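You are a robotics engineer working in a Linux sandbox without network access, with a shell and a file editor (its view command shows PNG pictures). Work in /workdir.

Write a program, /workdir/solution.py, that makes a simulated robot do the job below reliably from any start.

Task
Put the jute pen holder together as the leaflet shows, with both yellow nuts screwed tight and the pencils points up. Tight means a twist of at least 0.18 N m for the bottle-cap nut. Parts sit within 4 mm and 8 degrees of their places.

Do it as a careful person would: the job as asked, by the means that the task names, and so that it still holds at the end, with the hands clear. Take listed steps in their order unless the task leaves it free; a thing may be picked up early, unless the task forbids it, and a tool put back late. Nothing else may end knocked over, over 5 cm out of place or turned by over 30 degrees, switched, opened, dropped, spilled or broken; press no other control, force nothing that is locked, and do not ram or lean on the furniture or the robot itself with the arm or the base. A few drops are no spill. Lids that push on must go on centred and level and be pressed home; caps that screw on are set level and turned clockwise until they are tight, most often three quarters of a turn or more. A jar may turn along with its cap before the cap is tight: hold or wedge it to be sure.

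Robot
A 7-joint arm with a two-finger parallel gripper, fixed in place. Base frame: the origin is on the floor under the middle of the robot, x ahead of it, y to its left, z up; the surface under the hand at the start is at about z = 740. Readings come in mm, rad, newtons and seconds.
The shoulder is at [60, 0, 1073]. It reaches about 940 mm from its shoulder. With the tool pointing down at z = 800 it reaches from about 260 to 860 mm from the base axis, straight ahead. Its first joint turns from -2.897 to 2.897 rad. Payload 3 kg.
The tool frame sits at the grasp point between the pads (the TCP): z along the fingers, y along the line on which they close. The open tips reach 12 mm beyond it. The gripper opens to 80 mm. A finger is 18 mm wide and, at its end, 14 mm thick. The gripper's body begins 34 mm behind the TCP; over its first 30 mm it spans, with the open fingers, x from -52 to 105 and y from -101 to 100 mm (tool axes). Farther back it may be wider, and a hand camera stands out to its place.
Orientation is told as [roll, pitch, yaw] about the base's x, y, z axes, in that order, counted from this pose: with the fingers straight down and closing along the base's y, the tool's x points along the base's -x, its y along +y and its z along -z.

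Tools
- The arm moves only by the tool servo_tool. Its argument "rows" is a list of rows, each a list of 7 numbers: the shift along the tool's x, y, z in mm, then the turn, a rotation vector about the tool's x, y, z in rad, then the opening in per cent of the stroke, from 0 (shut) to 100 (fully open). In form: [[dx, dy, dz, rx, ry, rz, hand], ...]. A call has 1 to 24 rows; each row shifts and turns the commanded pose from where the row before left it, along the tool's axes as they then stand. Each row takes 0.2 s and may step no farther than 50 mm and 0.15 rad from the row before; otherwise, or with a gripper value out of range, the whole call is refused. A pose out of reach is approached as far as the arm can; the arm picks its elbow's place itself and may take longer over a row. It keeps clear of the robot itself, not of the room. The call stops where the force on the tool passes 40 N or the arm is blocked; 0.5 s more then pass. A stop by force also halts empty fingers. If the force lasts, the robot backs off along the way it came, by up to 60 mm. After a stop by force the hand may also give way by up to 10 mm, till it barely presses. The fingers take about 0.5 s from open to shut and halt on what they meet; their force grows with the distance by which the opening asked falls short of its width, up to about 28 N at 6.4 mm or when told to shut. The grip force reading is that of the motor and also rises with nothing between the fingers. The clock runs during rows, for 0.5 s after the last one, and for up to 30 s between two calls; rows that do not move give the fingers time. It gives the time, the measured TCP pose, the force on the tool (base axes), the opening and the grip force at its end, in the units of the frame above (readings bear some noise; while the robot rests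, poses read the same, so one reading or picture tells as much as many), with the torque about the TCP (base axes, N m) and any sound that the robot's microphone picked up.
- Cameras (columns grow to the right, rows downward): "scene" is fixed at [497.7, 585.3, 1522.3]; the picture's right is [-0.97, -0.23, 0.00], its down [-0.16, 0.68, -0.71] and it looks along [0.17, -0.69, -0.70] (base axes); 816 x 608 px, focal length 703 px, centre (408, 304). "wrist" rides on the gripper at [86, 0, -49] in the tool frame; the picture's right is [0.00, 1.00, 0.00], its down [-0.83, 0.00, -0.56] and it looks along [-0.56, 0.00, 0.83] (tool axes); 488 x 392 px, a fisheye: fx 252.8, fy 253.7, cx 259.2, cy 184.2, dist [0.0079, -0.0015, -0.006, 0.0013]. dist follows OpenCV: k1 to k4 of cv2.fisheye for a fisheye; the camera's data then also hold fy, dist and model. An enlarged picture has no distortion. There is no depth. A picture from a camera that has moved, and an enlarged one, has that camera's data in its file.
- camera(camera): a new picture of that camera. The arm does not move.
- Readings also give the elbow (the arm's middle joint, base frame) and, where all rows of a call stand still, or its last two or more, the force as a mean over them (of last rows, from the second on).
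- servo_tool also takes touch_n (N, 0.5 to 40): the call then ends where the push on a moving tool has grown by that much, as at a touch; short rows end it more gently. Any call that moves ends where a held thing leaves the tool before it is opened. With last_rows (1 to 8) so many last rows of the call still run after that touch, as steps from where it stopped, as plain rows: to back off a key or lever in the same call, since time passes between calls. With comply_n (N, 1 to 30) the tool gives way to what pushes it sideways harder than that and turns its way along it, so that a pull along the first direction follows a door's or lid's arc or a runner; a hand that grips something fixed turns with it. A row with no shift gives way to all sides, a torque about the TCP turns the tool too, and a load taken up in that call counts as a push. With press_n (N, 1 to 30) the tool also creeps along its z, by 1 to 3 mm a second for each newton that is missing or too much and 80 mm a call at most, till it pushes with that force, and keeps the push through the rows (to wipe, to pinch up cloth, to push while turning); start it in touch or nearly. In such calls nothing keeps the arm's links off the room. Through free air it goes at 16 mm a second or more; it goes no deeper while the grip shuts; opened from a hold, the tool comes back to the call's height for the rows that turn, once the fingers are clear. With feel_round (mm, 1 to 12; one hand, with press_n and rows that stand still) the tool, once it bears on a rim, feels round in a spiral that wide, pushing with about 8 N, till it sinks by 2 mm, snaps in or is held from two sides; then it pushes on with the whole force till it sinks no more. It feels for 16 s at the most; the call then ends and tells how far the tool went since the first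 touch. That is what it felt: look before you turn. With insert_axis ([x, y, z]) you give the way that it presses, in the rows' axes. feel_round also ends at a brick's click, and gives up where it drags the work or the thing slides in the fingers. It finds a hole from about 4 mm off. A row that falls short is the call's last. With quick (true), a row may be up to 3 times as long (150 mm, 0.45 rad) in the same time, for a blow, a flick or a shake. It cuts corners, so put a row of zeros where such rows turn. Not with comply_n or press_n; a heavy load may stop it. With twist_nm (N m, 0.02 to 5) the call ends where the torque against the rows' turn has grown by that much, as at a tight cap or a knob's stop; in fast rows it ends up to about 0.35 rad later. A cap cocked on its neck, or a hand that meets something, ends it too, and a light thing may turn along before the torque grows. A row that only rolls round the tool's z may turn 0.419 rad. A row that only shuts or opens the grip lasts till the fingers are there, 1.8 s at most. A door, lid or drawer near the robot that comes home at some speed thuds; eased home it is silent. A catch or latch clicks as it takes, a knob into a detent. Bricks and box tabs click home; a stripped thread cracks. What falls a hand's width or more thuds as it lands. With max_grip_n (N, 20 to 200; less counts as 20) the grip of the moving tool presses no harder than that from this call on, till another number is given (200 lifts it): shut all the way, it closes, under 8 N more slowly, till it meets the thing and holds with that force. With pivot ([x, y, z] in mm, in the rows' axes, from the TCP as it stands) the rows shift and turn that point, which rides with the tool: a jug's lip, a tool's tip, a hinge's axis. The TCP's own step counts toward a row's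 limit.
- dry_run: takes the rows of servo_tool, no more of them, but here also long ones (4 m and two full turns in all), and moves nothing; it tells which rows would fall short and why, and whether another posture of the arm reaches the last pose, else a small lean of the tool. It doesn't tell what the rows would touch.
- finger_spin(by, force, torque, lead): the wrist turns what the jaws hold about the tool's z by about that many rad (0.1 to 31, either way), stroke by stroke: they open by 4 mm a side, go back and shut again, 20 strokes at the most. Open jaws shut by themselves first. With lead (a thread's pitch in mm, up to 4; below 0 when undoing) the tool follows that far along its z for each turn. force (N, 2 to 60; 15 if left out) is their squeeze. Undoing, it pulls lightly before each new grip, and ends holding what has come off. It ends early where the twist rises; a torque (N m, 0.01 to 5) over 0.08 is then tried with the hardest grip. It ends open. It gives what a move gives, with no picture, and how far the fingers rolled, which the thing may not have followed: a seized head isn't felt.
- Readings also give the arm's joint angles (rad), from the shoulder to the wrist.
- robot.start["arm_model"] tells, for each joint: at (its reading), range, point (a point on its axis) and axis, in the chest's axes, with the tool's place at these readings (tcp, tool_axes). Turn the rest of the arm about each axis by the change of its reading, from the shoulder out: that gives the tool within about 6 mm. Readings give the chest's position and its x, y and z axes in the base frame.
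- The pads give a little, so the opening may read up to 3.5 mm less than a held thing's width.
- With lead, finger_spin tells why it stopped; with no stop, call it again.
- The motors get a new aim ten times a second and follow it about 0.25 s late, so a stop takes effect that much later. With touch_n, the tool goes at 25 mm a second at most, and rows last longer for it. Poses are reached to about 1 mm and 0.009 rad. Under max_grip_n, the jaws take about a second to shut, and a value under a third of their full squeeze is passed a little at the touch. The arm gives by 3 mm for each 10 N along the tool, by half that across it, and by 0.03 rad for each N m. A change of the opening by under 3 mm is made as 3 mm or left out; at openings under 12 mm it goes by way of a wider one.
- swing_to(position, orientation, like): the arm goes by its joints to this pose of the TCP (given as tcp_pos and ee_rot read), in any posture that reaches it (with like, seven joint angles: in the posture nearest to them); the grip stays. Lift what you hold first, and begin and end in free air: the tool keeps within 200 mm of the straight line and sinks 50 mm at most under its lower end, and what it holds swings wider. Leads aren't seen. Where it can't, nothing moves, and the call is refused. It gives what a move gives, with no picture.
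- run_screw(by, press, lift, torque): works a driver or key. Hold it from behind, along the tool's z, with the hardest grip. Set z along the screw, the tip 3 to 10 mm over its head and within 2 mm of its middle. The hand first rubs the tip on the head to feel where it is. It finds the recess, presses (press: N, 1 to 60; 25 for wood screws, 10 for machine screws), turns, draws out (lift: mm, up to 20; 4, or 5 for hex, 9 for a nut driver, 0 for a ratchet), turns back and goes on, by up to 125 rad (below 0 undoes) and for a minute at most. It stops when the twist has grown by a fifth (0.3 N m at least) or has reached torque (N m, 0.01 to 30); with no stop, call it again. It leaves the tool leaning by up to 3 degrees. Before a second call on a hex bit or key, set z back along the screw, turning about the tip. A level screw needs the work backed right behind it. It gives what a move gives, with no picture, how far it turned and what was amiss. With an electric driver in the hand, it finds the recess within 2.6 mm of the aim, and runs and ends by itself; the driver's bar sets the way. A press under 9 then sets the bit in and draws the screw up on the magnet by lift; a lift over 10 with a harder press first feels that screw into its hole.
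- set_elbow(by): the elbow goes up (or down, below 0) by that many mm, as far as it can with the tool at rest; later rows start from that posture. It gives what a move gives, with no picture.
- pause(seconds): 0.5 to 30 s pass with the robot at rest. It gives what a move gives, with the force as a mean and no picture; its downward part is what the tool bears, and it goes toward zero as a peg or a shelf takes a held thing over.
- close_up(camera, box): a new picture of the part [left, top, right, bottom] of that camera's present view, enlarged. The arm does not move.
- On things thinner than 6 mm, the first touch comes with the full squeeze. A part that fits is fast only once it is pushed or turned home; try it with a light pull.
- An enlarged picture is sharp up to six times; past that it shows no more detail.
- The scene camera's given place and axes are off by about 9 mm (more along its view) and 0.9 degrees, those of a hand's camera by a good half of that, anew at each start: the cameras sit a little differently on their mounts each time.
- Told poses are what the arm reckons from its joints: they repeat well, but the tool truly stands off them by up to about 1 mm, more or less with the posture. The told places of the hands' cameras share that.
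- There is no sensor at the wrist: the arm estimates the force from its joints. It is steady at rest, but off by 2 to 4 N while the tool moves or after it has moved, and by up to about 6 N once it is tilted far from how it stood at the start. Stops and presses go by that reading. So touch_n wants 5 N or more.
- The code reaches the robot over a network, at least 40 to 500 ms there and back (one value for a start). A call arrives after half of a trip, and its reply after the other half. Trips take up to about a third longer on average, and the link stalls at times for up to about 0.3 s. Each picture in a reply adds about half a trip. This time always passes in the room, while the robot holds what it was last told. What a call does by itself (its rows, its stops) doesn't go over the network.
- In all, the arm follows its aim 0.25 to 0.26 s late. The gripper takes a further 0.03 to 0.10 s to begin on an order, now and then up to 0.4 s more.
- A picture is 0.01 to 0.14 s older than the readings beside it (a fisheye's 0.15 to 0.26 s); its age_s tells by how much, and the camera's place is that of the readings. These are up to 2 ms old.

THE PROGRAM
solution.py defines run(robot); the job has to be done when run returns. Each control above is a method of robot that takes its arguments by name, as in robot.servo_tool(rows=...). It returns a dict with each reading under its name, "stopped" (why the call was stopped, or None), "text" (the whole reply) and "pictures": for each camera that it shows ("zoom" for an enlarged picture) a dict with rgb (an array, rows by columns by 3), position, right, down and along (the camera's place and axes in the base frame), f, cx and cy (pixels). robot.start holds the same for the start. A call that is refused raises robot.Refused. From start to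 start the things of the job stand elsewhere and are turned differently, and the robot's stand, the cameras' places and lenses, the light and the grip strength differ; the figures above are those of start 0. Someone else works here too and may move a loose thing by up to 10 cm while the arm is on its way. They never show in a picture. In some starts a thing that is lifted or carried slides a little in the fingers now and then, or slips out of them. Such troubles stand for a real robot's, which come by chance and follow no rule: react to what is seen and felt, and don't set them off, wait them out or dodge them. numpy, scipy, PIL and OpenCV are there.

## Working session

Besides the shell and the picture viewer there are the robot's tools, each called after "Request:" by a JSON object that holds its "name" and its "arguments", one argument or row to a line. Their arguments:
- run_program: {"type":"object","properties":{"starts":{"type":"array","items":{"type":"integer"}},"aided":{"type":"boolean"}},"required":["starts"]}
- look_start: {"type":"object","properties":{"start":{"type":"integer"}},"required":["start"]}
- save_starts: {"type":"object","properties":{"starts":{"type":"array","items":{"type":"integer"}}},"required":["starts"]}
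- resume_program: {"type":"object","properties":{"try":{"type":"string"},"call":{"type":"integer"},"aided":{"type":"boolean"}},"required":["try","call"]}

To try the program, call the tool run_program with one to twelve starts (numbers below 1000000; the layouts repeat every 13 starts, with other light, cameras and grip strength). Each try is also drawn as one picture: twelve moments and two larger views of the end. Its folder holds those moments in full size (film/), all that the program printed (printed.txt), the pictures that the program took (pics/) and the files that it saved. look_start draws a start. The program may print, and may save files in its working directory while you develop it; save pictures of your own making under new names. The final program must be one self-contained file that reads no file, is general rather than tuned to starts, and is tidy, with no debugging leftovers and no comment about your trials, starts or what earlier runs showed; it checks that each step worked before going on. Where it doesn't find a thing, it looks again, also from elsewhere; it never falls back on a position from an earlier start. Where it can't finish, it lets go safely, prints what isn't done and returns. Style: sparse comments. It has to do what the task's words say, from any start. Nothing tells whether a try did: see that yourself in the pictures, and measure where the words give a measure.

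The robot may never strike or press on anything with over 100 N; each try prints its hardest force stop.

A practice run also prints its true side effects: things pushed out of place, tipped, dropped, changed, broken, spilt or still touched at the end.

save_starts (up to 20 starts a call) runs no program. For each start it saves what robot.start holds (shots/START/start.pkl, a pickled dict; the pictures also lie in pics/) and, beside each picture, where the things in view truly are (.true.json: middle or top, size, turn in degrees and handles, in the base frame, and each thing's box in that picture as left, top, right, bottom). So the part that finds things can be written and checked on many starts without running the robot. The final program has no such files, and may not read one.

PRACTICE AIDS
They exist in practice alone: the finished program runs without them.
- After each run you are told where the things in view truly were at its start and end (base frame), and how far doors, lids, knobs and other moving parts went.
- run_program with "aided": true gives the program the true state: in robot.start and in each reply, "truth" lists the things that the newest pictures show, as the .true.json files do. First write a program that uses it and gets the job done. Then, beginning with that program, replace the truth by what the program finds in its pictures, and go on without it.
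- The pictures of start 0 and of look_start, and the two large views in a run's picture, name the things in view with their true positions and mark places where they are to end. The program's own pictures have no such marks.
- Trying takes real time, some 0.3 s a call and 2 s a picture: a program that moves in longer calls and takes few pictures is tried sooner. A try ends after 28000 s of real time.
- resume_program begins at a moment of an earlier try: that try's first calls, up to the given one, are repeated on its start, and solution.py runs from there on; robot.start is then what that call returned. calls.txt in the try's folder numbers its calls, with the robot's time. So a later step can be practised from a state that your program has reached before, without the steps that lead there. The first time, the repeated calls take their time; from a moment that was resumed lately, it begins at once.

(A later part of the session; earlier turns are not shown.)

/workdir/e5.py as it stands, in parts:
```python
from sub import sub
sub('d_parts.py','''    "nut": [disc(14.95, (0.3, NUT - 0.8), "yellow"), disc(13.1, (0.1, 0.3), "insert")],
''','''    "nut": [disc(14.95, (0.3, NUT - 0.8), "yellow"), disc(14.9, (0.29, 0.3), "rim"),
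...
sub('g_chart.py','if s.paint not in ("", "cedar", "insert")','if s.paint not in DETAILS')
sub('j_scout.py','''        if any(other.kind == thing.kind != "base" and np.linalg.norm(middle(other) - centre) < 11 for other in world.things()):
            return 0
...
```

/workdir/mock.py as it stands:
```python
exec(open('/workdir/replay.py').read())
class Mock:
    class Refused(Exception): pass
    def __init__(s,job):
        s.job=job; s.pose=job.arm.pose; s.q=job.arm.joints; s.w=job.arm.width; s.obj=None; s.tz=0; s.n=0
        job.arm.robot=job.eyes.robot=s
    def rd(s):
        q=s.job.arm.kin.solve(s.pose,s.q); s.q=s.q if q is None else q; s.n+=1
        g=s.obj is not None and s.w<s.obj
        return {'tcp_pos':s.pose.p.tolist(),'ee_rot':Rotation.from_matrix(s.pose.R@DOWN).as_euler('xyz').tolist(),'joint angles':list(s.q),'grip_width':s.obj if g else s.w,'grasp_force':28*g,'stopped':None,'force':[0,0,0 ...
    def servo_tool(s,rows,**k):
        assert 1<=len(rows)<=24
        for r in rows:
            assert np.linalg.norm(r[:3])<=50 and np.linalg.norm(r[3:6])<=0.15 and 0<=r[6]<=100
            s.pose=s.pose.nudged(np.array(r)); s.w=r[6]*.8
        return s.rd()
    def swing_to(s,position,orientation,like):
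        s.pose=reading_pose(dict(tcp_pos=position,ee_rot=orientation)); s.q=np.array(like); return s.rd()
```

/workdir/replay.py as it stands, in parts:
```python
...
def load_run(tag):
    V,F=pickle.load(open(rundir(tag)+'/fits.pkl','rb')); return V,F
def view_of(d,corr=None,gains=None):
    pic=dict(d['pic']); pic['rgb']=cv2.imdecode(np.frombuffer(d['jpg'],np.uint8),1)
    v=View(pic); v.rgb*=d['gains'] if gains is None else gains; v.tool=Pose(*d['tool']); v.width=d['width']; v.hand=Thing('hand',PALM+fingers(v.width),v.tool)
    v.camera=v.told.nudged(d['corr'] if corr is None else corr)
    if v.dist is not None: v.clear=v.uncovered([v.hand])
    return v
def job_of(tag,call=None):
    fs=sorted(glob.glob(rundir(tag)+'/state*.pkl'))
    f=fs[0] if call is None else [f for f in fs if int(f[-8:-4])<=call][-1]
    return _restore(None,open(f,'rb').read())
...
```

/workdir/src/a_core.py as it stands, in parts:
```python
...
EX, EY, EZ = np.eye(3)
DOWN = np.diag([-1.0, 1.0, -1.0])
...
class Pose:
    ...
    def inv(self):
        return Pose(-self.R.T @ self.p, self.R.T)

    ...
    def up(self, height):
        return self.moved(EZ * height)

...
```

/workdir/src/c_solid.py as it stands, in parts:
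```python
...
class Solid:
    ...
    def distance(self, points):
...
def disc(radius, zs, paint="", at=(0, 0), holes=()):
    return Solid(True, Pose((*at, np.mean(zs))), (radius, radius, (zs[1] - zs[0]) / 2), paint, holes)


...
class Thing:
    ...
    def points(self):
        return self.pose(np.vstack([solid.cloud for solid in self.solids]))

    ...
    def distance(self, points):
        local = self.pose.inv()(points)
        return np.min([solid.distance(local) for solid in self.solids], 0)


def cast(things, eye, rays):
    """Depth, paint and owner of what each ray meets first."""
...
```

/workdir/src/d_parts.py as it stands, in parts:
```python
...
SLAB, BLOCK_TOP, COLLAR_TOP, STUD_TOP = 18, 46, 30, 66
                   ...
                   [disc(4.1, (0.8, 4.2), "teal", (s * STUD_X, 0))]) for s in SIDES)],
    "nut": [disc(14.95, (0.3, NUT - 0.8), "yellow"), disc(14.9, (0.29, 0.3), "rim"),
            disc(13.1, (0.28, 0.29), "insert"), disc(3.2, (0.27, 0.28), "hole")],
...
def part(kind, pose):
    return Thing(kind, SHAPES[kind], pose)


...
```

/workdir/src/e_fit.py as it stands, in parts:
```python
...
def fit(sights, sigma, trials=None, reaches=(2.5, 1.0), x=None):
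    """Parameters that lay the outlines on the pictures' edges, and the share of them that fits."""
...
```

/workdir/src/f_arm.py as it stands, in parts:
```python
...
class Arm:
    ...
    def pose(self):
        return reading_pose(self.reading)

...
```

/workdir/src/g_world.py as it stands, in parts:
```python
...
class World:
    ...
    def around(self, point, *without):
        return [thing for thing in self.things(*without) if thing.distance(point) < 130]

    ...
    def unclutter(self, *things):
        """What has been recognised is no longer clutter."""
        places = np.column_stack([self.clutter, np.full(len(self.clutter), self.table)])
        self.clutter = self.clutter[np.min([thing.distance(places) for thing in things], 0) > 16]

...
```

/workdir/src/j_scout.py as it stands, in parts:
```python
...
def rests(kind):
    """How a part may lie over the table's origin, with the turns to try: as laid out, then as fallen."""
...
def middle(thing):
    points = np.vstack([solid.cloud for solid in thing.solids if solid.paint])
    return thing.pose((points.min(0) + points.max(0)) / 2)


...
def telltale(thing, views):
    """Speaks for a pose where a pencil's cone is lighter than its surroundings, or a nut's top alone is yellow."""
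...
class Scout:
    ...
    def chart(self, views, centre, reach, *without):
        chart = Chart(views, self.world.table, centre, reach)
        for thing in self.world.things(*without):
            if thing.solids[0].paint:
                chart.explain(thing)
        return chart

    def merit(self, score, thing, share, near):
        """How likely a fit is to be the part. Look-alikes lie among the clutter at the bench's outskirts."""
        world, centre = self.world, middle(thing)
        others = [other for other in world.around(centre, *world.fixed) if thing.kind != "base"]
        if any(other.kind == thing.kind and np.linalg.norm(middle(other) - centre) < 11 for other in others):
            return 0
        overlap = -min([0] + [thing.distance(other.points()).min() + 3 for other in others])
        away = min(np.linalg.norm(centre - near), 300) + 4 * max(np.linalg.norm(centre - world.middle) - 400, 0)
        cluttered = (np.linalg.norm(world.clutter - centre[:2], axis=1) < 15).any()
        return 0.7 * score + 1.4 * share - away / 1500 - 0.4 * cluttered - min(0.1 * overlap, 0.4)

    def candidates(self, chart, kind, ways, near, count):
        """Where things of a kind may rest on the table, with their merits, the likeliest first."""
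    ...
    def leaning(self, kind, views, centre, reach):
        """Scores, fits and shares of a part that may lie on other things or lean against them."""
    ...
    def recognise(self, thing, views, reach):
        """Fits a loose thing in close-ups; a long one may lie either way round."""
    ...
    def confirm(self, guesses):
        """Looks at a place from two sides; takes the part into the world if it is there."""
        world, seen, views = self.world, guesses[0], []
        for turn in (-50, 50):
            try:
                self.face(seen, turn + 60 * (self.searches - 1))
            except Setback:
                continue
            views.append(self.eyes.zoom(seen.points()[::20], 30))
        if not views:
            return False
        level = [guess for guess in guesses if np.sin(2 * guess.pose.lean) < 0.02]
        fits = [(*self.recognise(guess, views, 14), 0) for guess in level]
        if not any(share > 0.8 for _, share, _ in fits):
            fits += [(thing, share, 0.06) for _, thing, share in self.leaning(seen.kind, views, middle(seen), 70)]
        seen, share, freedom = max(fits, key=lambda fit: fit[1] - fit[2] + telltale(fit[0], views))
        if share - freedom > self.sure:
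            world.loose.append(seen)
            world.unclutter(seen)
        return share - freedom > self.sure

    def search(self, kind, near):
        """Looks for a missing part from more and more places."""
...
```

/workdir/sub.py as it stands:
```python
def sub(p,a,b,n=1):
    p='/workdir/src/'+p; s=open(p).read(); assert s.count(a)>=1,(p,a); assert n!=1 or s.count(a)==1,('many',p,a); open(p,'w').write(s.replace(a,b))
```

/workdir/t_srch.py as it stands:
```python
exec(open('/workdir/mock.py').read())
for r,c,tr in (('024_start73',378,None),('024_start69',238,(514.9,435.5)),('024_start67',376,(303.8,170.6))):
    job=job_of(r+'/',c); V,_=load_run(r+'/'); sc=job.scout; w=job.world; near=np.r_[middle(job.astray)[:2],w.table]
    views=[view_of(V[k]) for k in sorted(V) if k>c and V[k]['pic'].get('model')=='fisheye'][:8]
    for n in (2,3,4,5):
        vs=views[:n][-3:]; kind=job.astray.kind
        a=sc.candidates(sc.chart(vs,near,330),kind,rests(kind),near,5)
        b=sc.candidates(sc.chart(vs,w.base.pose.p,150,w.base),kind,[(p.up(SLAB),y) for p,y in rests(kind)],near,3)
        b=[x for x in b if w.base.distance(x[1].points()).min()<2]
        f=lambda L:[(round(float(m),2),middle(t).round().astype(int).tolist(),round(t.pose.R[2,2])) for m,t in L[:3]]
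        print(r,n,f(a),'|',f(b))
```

```bash
cd /workdir && cat > e6.py <<'EOF'
from sub import sub
sub('d_parts.py','disc(14.9, (0.29, 0.3), "rim")','disc(14.7, (0.29, 0.3), "rim")')
sub('j_scout.py','''        world, centre = self.world, middle(thing)
        others = [other for other in world.around(centre, *world.fixed) if thing.kind != "base"]
        if any(other.kind == thing.kind and np.linalg.norm(middle(other) - centre) < 11 for other in others):
            return 0
        overlap = -min([0] + [thing.distance(other.points()).min() + 3 for other in others])
''','''        world, centre = self.world, middle(thing)
        if self.known(thing):
            return 0
        others = [] if thing.kind == "base" else world.around(centre, *world.fixed)
        overlap = -min([0] + [thing.distance(other.points()).min() + 3 for other in others])
''')
sub('j_scout.py','''    def merit(self''','''    def known(self, thing):
        return any(other.kind == thing.kind and np.linalg.norm(middle(other) - middle(thing)) < 11
                   for other in self.world.loose + self.world.fitted)

    def merit(self''')
sub('j_scout.py','''        if share - freedom > self.sure:
            world.loose.append(seen)
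            world.unclutter(seen)
        return share - freedom > self.sure
''','''        if share - freedom < self.sure or self.known(seen):
            return False
        world.loose.append(seen)
        world.unclutter(seen)
        return True

    def suspects(self, kind, views, spot, near):
        """Where a missing part may be, the likeliest first: on the table, on the slab, or anyhow."""
        base, raised = self.world.base, [(rest.up(SLAB), yaws) for rest, yaws in rests(kind)]
        ranked = self.candidates(self.chart(views, base.pose.p, 150, base), kind, raised, near, 3)
        ranked = [(merit, thing) for merit, thing in ranked if base.distance(middle(thing)) < middle(thing)[2] - base.pose.p[2] - SLAB + 1]
        ranked += self.candidates(self.chart(views, spot, 330), kind, rests(kind), near, 5)
        ranked += [(self.merit(*fit, near) - 0.3, fit[1]) for fit in self.leaning(kind, views, spot, 200)]
        return [thing for merit, thing in sorted(ranked, key=lambda pair: -pair[0]) if merit > 0.7 / self.searches]
''')
sub('j_scout.py','''            if not views:
                continue
            ranked = self.candidates(self.chart(views[-3:], spot, 330), kind, rests(kind), near, 5)
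            ranked += [(self.merit(*fit, near) - 0.3, fit[1]) for fit in self.leaning(kind, views[-3:], spot, 200)]
            found = [thing for merit, thing in sorted(ranked, key=lambda pair: -pair[0]) if merit > 0.6 / self.searches]
''','''            found = views and self.suspects(kind, views[-3:], spot, near)
''')
sub('j_scout.py','''        ranked = [(merit, thing) for merit, thing in ranked if base.distance(middle(thing)) < middle(thing)[2] - base.pose.p[2] - SLAB + 1]
''','''        ranked = [pair for pair in ranked if np.isfinite(cast([base], middle(pair[1]) + EZ * 99, -EZ[None])[0])]
''')
EOF
python e6.py; export OMP_NUM_THREADS=1; python t_srch.py | cut -c1-200; python - <<'EOF'
exec(open('/workdir/mock.py').read())
for r,c,ks,p in (('024_start69',238,(324,328),(514.9,435.5,773.5)),('024_start69',238,(332,),(514.9,435.5,773.5)),('024_start67',376,(440,444),(303.8,170.6,755)),('024_start67',376,(448,),(303.8,170.6,755))):
    job=job_of(r+'/',c); V,_=load_run(r+'/'); vs=[view_of(V[k]) for k in ks]
    th,sh=job.scout.recognise(part('nut',Pose(np.array(p)+(3,-2,0),DOWN)),vs,10); print(th.pose.p,th.pose.R[2,2],sh,telltale(th,vs), job.world.base.pose.inv()(th.pose.p))
EOF
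```

```text
024_start73 2 [(0.83, [866, 375, 748], -1), (0.58, [742, -40, 747], 1), (0.54, [736, -8, 747], 1)] | [(1.07, [553, 79, 766], -1), (0.23, [548, 142, 766], -1), (0.16, [544, 230, 766], -1)]
024_start73 3 [(0.83, [866, 375, 748], -1), (0.42, [731, 17, 755], 0), (0.39, [741, -59, 755], 0)] | [(1.14, [553, 79, 766], -1), (0.15, [548, 142, 766], -1), (0.13, [546, 185, 766], -1)]
024_start73 4 [(0.42, [271, 152, 748], -1), (0.35, [738, 16, 747], 1), (0.34, [732, 17, 755], 0)] | [(1.13, [553, 79, 766], -1), (0.04, [589, 289, 766], -1)]
024_start73 5 [(0.46, [740, 14, 747], 1), (0.44, [271, 152, 748], -1), (0.43, [749, -68, 747], 1)] | [(1.13, [553, 79, 766], -1), (0.26, [646, 260, 766], -1), (0.07, [540, 124, 766], -1)]
024_start69 2 [(0.6, [729, 457, 748], 1), (0.38, [692, 501, 748], 1), (0.36, [194, 721, 755], 0)] | [(1.26, [515, 436, 766], -1)]
024_start69 3 [(0.52, [731, 456, 748], 1), (0.43, [742, 435, 755], 0), (0.43, [520, 432, 748], -1)] | [(1.2, [514, 436, 766], -1), (0.05, [448, 543, 766], -1)]
024_start69 4 [(0.64, [291, 299, 748], -1), (0.46, [749, 436, 748], 1), (0.42, [731, 457, 748], 1)] | [(1.22, [515, 437, 766], -1), (0.37, [509, 447, 773], 0)]
024_start69 5 [(0.69, [507, 659, 748], -1), (0.42, [750, 437, 748], 1), (0.38, [731, 457, 748], 1)] | [(1.21, [514, 437, 766], -1), (0.81, [504, 638, 766], -1)]
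024_start67 2 [(1.33, [305, 171, 748], -1), (0.59, [687, 306, 748], -1), (0.42, [709, 49, 755], 0)] | [(0.58, [621, 168, 773], 0), (0.42, [634, 159, 765], 1), (0.37, [687, 300, 766], -1)]
024_start67 3 [(1.27, [305, 171, 748], -1), (0.58, [687, 306, 748], -1), (0.45, [711, 6, 747], 1)] | [(0.61, [626, 172, 765], 1), (0.33, [676, 292, 766], -1), (0.26, [603, 307, 773], 0)]
024_start67 4 [(1.24, [304, 171, 748], -1), (0.36, [703, -15, 755], 0), (0.36, [273, 80, 748], -1)] | [(0.45, [634, 162, 765], 1), (0.3, [602, 312, 773], 0), (0.21, [549, 244, 766], -1)]
024_start67 5 [(1.19, [304, 172, 748], -1), (0.45, [220, 180, 748], -1), (0.39, [714, 24, 747], 1)] | [(0.12, [622, 164, 773], 0), (0.07, [549, 243, 766], -1), (0.05, [647, 394, 766], -1)]
[514.98  435.5   773.671] -0.9999999975066968 0.691013514995575 -4.4703484e-08 [120.7   -50.158  33.256]
[514.529 435.277 773.373] -0.9999999987408472 0.6743480563163757 -5.9604645e-08 [120.623 -50.655  32.958]
[304.069 170.388 755.365] -0.9999999881364731 0.7571104168891907 0.0 [ 179.536 -278.5     15.35 ]
[304.176 170.437 755.43 ] -0.9999999999952294 0.7083333134651184 -2.9802322e-08 [ 179.466 -278.406   15.415]
```

```bash
cd /workdir && awk '{c=substr($0,2,4)+0} c>=400 && c<=480' runs/024_start65/log.txt | grep -v "stopped:\|fit \|truth" | sed 's/ \+/ /g; s/mrad \[\(.*\)\] F/\1 F/; s/off.*//' | cut -c1-130
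```

```text
[ 400 648.1] grip (38,) -> 38.6 0.1 F [-0.2, -0.9, -1.6] T [-0.02, -0.07, -0.01] 
[ 400 648.1] twist .
[ 403 654.0] grip (16,) -> 28.6 25.5 F [0.7, 0.9, 0.5] T [-0.13, -0.04, -0.02] 
[ 404 657.8] move ok err [-0.69 0.27 -0.06] 0. 2. 1. F [-1.5, 0.3, 1.0] T [-0.09, -0.06, 0.24]
[ 405 661.0] move ok err [-1.52 1.57 0.54] 1. 4. 7. F [-7.0, 1.4, 1.2] T [-0.12, -0.07, 0.27]
[ 406 662.8] grip (38,) -> 38.6 0.0 F [-1.4, 0.0, -2.1] T [-0.08, -0.07, 0.12] 
[ 406 662.8] twist -
[ 408 667.7] grip (16,) -> 28.6 26.3 F [-0.8, -0.2, 1.7] T [0.0, 0.0, 0.28] 
[ 409 672.3] move STOP err [-0.59 0.27 0.18] -2. 0. 43. F [-0.6, 0.4, 1.2] T [-0.15, -0.24, 0.03]
[ 410 674.3] move ok err [-1.04 -0.19 0.88] -3. 2. 22. F [-5.0, 0.3, 2.8] T [-0.21, 0.0, 0.47]
[ 411 675.7] grip (38,) -> 38.3 0.0 F [-0.4, 0.7, -0.4] T [-0.2, -0.03, 0.18] 
[ 411 675.7] twist T
[ 414 679.4] grip (16,) -> 29.4 25.3 F [0.8, -0.3, 0.2] T [-0.25, 0.17, 0.05] 
[ 415 683.2] move ok err [-0.49 -1.03 0.28] -4. 0. 10. F [-2.0, 0.1, 1.5] T [-0.06, -0.1, 0.39]
[ 416 686.3] move ok err [-0.22 0.77 0.48] -0. -0. 9. F [-0.6, 2.4, -2.1] T [-0.01, -0.05, 0.46]
[ 417 687.5] grip (38,) -> 38.3 0.1 F [-1.1, -0.4, -2.3] T [-0.02, -0.01, 0.04] 
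[ 417 687.5] twist -
[ 419 692.5] grip (16,) -> 29.4 26.4 F [0.6, 1.8, 0.6] T [-0.13, -0.25, 0.12] 
[ 420 693.9] move STOP err [-0.29 -1.13 0.38]  3. -2. 220. F [-2.0, 0.7, 0.7] T [-0.4, 0.13, -0.06]
[ 421 696.1] move ok err [-0.74 -0.59 1.08]  1. 4. 19. F [-7.0, -1.3, 4.9] T [-0.15, 0.14, 0.57]
[ 422 697.5] grip (38,) -> 38.3 0.0 F [-0.8, -0.7, 0.2] T [-0.17, 0.03, 0.25] 
[ 422 697.5] twist T
[ 424 700.2] grip (16,) -> 29.4 25.7 F [-1.8, 0.9, 0.6] T [-0.16, 0.06, 0.18] 
[ 425 703.6] move ok err [-0.19 0.27 -0.22]  5. -0. 6. F [-1.8, -0.4, 0.2] T [-0.1, -0.38, 0.36]
[ 426 706.8] move ok err [-0.02 0.87 0.68] 2. 1. 2. F [-1.1, 0.9, -0.8] T [-0.22, 0.16, 0.29]
[ 427 707.9] grip (38,) -> 38.3 0.0 F [-0.2, -0.8, -1.5] T [-0.06, 0.11, 0.03] 
[ 427 707.9] twist -
[ 429 712.9] grip (16,) -> 29.4 26.8 F [0.2, -1.0, 2.0] T [-0.03, 0.06, 0.12] 
[ 430 713.8] move STOP err [-0.39 0.47 -0.12]  5. 0. 287. F [-0.9, -0.2, 1.3] T [-0.08, 0.09, 0.16]
[ 431 716.2] move ok err [-0.44 0.11 0.48] -1. 2. 18. F [-5.6, 0.0, 4.7] T [-0.07, 0.23, 0.39]
[ 432 717.8] grip (38,) -> 38.3 0.0 F [-0.3, 0.0, 0.4] T [-0.09, 0.06, 0.12] 
[ 432 717.8] twist T
[ 434 720.5] grip (16,) -> 29.4 26.1 F [-1.0, 1.7, 0.0] T [-0.16, 0.1, 0.15] 
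[ 435 723.5] move ok err [-0.09 0.77 0.18]  7. -5. 10. F [3.0, 2.7, 0.5] T [-0.21, -0.04, 0.41]
[ 436 726.7] move ok err [-1.02 1.17 -0.22]  2. -1. 6. F [-0.7, 1.8, -0.1] T [-0.29, 0.02, 0.44]
[ 437 727.8] grip (38,) -> 38.3 0.1 F [-0.2, -0.1, -0.8] T [-0.24, 0.02, 0.24] 
[ 437 727.8] twist -
[ 439 732.8] grip (16,) -> 29.4 26.3 F [1.0, 1.7, 1.4] T [-0.13, -0.08, 0.09] 
[ 440 736.1] move ok err [-0.39 0.47 -0.12]  2. -0. 8. F [-1.6, 1.3, 0.6] T [-0.29, 0.21, 0.24]
[ 441 739.3] move ok err [-0.22 1.07 -0.02] -0. -0. 9. F [1.0, 0.0, -0.2] T [-0.1, 0.03, 0.37]
[ 442 740.5] grip (38,) -> 38.3 0.1 F [0.0, -0.6, -1.4] T [-0.05, 0.0, 0.16] 
[ 442 740.5] twist -
[ 444 745.4] grip (16,) -> 29.2 26.4 F [0.7, 0.7, 0.9] T [-0.15, 0.19, 0.19] 
[ 445 748.4] move ok err [-0.39 -1.03 -0.32] 7. 4. 5. F [-5.8, -1.3, 1.4] T [-0.07, -0.32, 0.38]
[ 446 751.8] move ok err [-0.02 0.97 0.08] 1. 2. 6. F [-1.4, 2.3, -0.8] T [-0.24, -0.03, 0.5]
[ 447 753.1] grip (38,) -> 38.3 0.1 F [-0.9, -0.5, -0.8] T [-0.14, -0.08, 0.09] 
[ 447 753.1] twist -
[ 449 758.1] grip (16,) -> 29.2 26.4 F [0.0, 0.7, 2.8] T [-0.19, 0.12, 0.12] 
[ 450 759.0] move STOP err [-0.09 -0.33 -0.52]  4. 0. 296. F [0.3, 1.7, 1.5] T [-0.38, 0.13, 0.04]
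[ 451 761.9] move ok err [0.06 0.71 0.58] -1. 4. 16. F [-1.3, 0.2, 0.6] T [-0.2, -0.25, 0.69]
[ 452 763.1] grip (38,) -> 38.3 0.1 F [-0.5, 0.5, 1.0] T [-0.22, -0.15, 0.41] 
[ 452 763.1] twist T
[ 455 766.8] grip (16,) -> 29.2 25.9 F [0.6, 1.1, 1.0] T [-0.23, -0.4, 0.17] 
[ 456 770.2] move ok err [-0.19 0.67 0.28] 3. 2. 5. F [-1.3, 1.8, 2.2] T [-0.13, 0.11, 0.19]
[ 457 773.4] move ok err [-0.92 0.87 0.08] 2. 9. 6. F [-0.4, 1.8, -1.1] T [0.05, -0.04, 0.09]
[ 458 774.5] grip (38,) -> 38.3 0.1 F [0.2, -0.4, -0.8] T [0.04, 0.06, -0.11] 
[ 458 774.5] twist -
[ 458 774.5] !!! SETBACK the nut does not come tight
[ 459 779.7] move ok err [0.4 0.5 0.1] -2. 8. -1. F [-0.3, 0.3, -1.9] touch
[ 459 779.7] === STEP tighten the nut [-105. 16. 57.]
[ 459 779.7] STATE nut
[ 459 779.7] strokes c2.8 hd -120 tilt -20 op 38 rm 4.0 stroke 120
[ 465 789.9] move ok err [0.11 0.81 1.1 ] 9. 2. 3. F [-0.5, 0.3, 1.1] touch
[ 466 791.0] grip (16,) -> 29.2 25.8 F [-2.6, 0.1, 0.8] T [0.0, -0.1, 0.37] 
[ 467 792.2] move STOP err [-0.4 0.38 1.2 ]  9. 1. 259. F [-0.5, 0.3, 1.5] T [-0.1, -0.11, 0.17]
[ 468 794.6] move ok err [-0.05 -0.08 1.3 ] -4. 3. 17. F [-2.6, 0.8, 3.3] T [-0.27, -0.26, 0.63]
[ 469 795.6] grip (38,) -> 38.3 0.1 F [-1.1, 0.7, 0.4] T [-0.26, -0.19, 0.36] 
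[ 469 795.6] twist T
[ 471 798.3] grip (16,) -> 29.2 26.3 F [-2.5, 0.1, 0.3] T [-0.24, -0.23, 0.09] 
[ 472 799.4] move STOP err [-0.1 -0.12 0. ]  -2. -2. 259. F [-1.6, 0.5, 1.0] T [-0.18, -0.35, -0.03]
[ 473 801.8] move ok err [0.45 0.12 0.7 ] -2. 1. 14. F [-3.2, 1.0, 3.4] T [-0.23, -0.18, 0.53]
[ 474 803.0] grip (38,) -> 38.3 0.1 F [-1.6, 0.9, 0.3] T [-0.28, -0.22, 0.27] 
[ 474 803.0] twist T
[ 478 805.5] tight after 1080
[ 478 805.5] STATE red bangle
[ 478 805.5] plan c0.1+0.0 w60 at [ 0. 0. 12.] tilt -10 pick hd 96 roll -0 op 74 rm 12.0 slack 128
```

```bash
cd /workdir && cat > t_tw.py <<'EOF'
import sys,re,glob,numpy as np
allr=[]
for r in sorted(sum([glob.glob('runs/'+a+'*') for a in sys.argv[1:]],[])):
    cur=None; Ts=[]
    for l in open(r+'/log.txt'):
        if 'strokes c' in l: st=float(l.split()[-1]); tilt=l.split('tilt')[1].split()[0]; cur=[]; ang=0
        m=re.search(r' T \[.*?,.*?,(.*?)\]',l)
        if m and 'stopped' not in l: Ts.append(float(m[1]))
        if 'grip (16' in l: gf=l.split('->')[1].split()[1]
        if ' twist ' in l and cur is not None:
            k=l.split()[-1]; cur.append((ang,k,Ts[-2]-Ts[-1])); ang+=st if k!='T' else 31.5
        if ('tight after' in l or 'SETBACK' in l) and cur:
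            if len(cur)>4:
                free=[d for a,k,d in cur if a+st<1040]; allr+=free
                print(r[-7:],f'g{gf} t{tilt:>3} s{st:.0f} free {np.mean(free):.2f}',' '.join(f'{a:.0f}{k}({d:.2f})' for a,k,d in cur if k!='.')[:130])
            cur=None
print(np.mean(allr),np.std(allr),np.max(allr))
EOF
python t_tw.py 023 024
```

```text
start52 g30.4 t -0 s140 free 0.01 980-(0.16) 1120T(0.24) 1152T(0.17)
start52 g29.9 t-20 s120 free 0.00 960-(-0.04) 1080T(0.28) 1112T(0.31)
start53 g23.9 t  0 s140 free -0.01 980-(0.04) 1120T(0.06) 1152T(0.13)
start53 g23.9 t-20 s120 free -0.02 960-(-0.04) 1080T(0.27) 1112T(0.33)
start54 g26.0 t -0 s140 free -0.01 980-(0.20) 1120T(0.20) 1152T(0.56)
start55 g33.0 t -0 s140 free -0.00 980-(0.19) 1120T(0.17) 1152T(0.31)
start55 g33.6 t-20 s120 free 0.01 960-(0.20) 1080T(0.09) 1112T(0.08)
start56 g26.2 t 10 s140 free 0.00 980-(0.02) 1120T(0.38) 1152T(0.29)
start56 g26.2 t-20 s60 free 0.00 960-(0.00) 1020-(0.26) 1080T(0.20) 1112T(0.23)
start57 g26.5 t -0 s140 free 0.01 980-(0.40) 1120T(0.35) 1152T(0.31)
start57 g26.9 t-20 s120 free -0.01 960-(0.28) 1080T(0.25) 1112T(0.26)
start59 g25.7 t -0 s140 free -0.00 980-(0.22) 1120T(0.40) 1152T(0.45)
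start59 g25.2 t-20 s120 free 0.00 960-(0.14) 1080T(0.37) 1112T(0.37)
start62 g21.6 t 10 s140 free 0.03 980-(0.23) 1120T(0.27) 1152T(0.22)
start62 g22.4 t-20 s90 free 0.00 990-(0.06) 1080-(0.23) 1170T(0.39) 1202T(0.42)
start63 g26.5 t  0 s140 free 0.04 980-(-0.10) 1120T(0.09) 1152T(0.40)
start63 g26.6 t-20 s120 free 0.04 960-(0.28) 1080T(0.46) 1112T(-0.04)
start64 g28.0 t -0 s140 free 0.01 980-(0.17) 1120T(0.14) 1152T(0.68)
start64 g26.8 t-20 s120 free 0.00 960-(0.15) 1080T(0.23) 1112T(0.34)
start65 g25.7 t  0 s140 free 0.01 980-(0.26) 1120T(0.14) 1152T(-0.01)
start65 g25.9 t-20 s120 free 0.01 960-(0.15) 1080T(0.29) 1112-(0.42) 1232T(0.32) 1263-(0.26) 1383T(0.27) 1414-(0.20) 1534-(0.21) 1654-(0.41) 1774T(0.28) 1806-(0.20)
start66 g33.0 t -0 s140 free 0.00 980-(0.14) 1120T(0.20) 1152T(0.00)
start66 g33.0 t-20 s120 free 0.00 960-(0.07) 1080T(0.40) 1112T(0.15)
start67 g27.5 t  0 s140 free 0.03 980T(0.02) 1012-(0.33) 1152T(0.34) 1183T(0.51)
start67 g26.4 t-20 s120 free -0.05 960-(0.10) 1080T(0.53) 1112T(0.33)
start68 g31.8 t -0 s140 free -0.02 980-(0.15) 1120T(0.12) 1152T(0.12)
start68 g32.5 t-20 s120 free -0.01 960-(0.14) 1080-(0.54) 1200T(0.48) 1232T(0.54)
start69 g29.3 t 10 s140 free 0.03 980-(0.36) 1120-(0.17) 1260T(0.35) 1292T(0.32)
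start69 g29.6 t-20 s60 free 0.02 960-(0.01) 1020-(0.12) 1080T(0.02) 1112T(0.12)
start70 g27.3 t -0 s140 free 0.00 980-(0.48) 1120T(0.15) 1152T(0.48)
start70 g27.5 t-20 s120 free -0.01 960-(0.23) 1080T(0.22) 1112T(0.27)
start71 g27.2 t -0 s140 free 0.01 980-(0.30) 1120T(0.24) 1152T(0.26)
start71 g27.4 t-20 s120 free -0.00 960-(0.03) 1080T(0.31) 1112T(0.29)
start72 g27.0 t -0 s140 free -0.00 980-(0.35) 1120T(0.20) 1152T(0.20)
start72 g27.3 t-20 s120 free -0.01 960-(-0.03) 1080T(0.17) 1112T(0.16)
start73 g31.7 t  0 s140 free -0.00 980-(0.13) 1120T(0.04) 1152T(0.30)
start74 g21.4 t  0 s140 free -0.01 980-(0.32) 1120T(0.20) 1152T(0.14)
start74 g22.0 t-20 s120 free -0.00 960-(0.16) 1080-(0.14) 1200T(0.30) 1232T(0.31)
start76 g27.7 t -0 s140 free -0.03 980-(0.53) 1120T(0.35) 1152T(0.28)
start76 g25.6 t-20 s120 free -0.02 960-(0.23) 1080T(0.11) 1112T(0.09)
0.0014999999999999994 0.052269733115829095 0.19
```

```bash
cd /workdir && ls && wc -l src/*.py && cat build.sh
```

```text
an.py
build.sh
cal.pkl
dev.py
e1.py
e2.py
e3.py
e4.py
e5.py
e6.py
exp0.py
exp1.py
exp2.py
exp3.py
false.pkl
im2.py
ims.py
layouts.pkl
mock.py
mont.py
pics
replay.py
runs
shots
solution.py
src
src_bak1
src_bak2
src_bak3
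src_bak4
src_bak5
src_bak6
start0
sub.py
survey_load.py
survey_load2.py
t1.py
t_cal.py
t_cal2.py
t_clut.py
t_col.py
t_det.py
t_dim.py
t_dim2.py
t_dry.py
t_exit.py
t_false.py
t_fing.py
t_free.py
t_hand.py
t_hit.py
t_leaf.py
t_lie.py
t_map.py
t_marg.py
t_plan.py
t_reel.py
t_route.py
t_srch.py
t_top.py
t_tum.py
t_tw.py
t_x.py
t_y.py
tab.py
tl.py
v
wd.py
x1.py
x_base.py
x_drop.py
x_lay.py
   178 src/a_core.py
    65 src/b_view.py
   137 src/c_solid.py
    84 src/d_parts.py
   213 src/e_fit.py
   142 src/f_arm.py
   137 src/g_chart.py
    87 src/g_world.py
   295 src/h_plan.py
   132 src/i_move.py
   384 src/j_scout.py
   470 src/k_job.py
   166 src/z_dev.py
  2490 total
#!/bin/bash
# build.sh [state.pkl|-] [experiment.py]
cd /workdir; cat src/[a-x]_*.py src/z_dev.py > solution.py
if [ -n "$1" ] && [ "$1" != "-" ]; then python - "$1" >> solution.py <<'P'
import sys,base64,zlib,re
print('_RESUME=(%d,%r)'%(int(re.findall(r'state(\d+)',sys.argv[1])[0]),base64.b64encode(zlib.compress(open(sys.argv[1],'rb').read())).decode()))
P
fi
[ -n "$2" ] && cat "$2" >> solution.py
python -c "import ast;ast.parse(open('/workdir/solution.py').read())" && echo built
```

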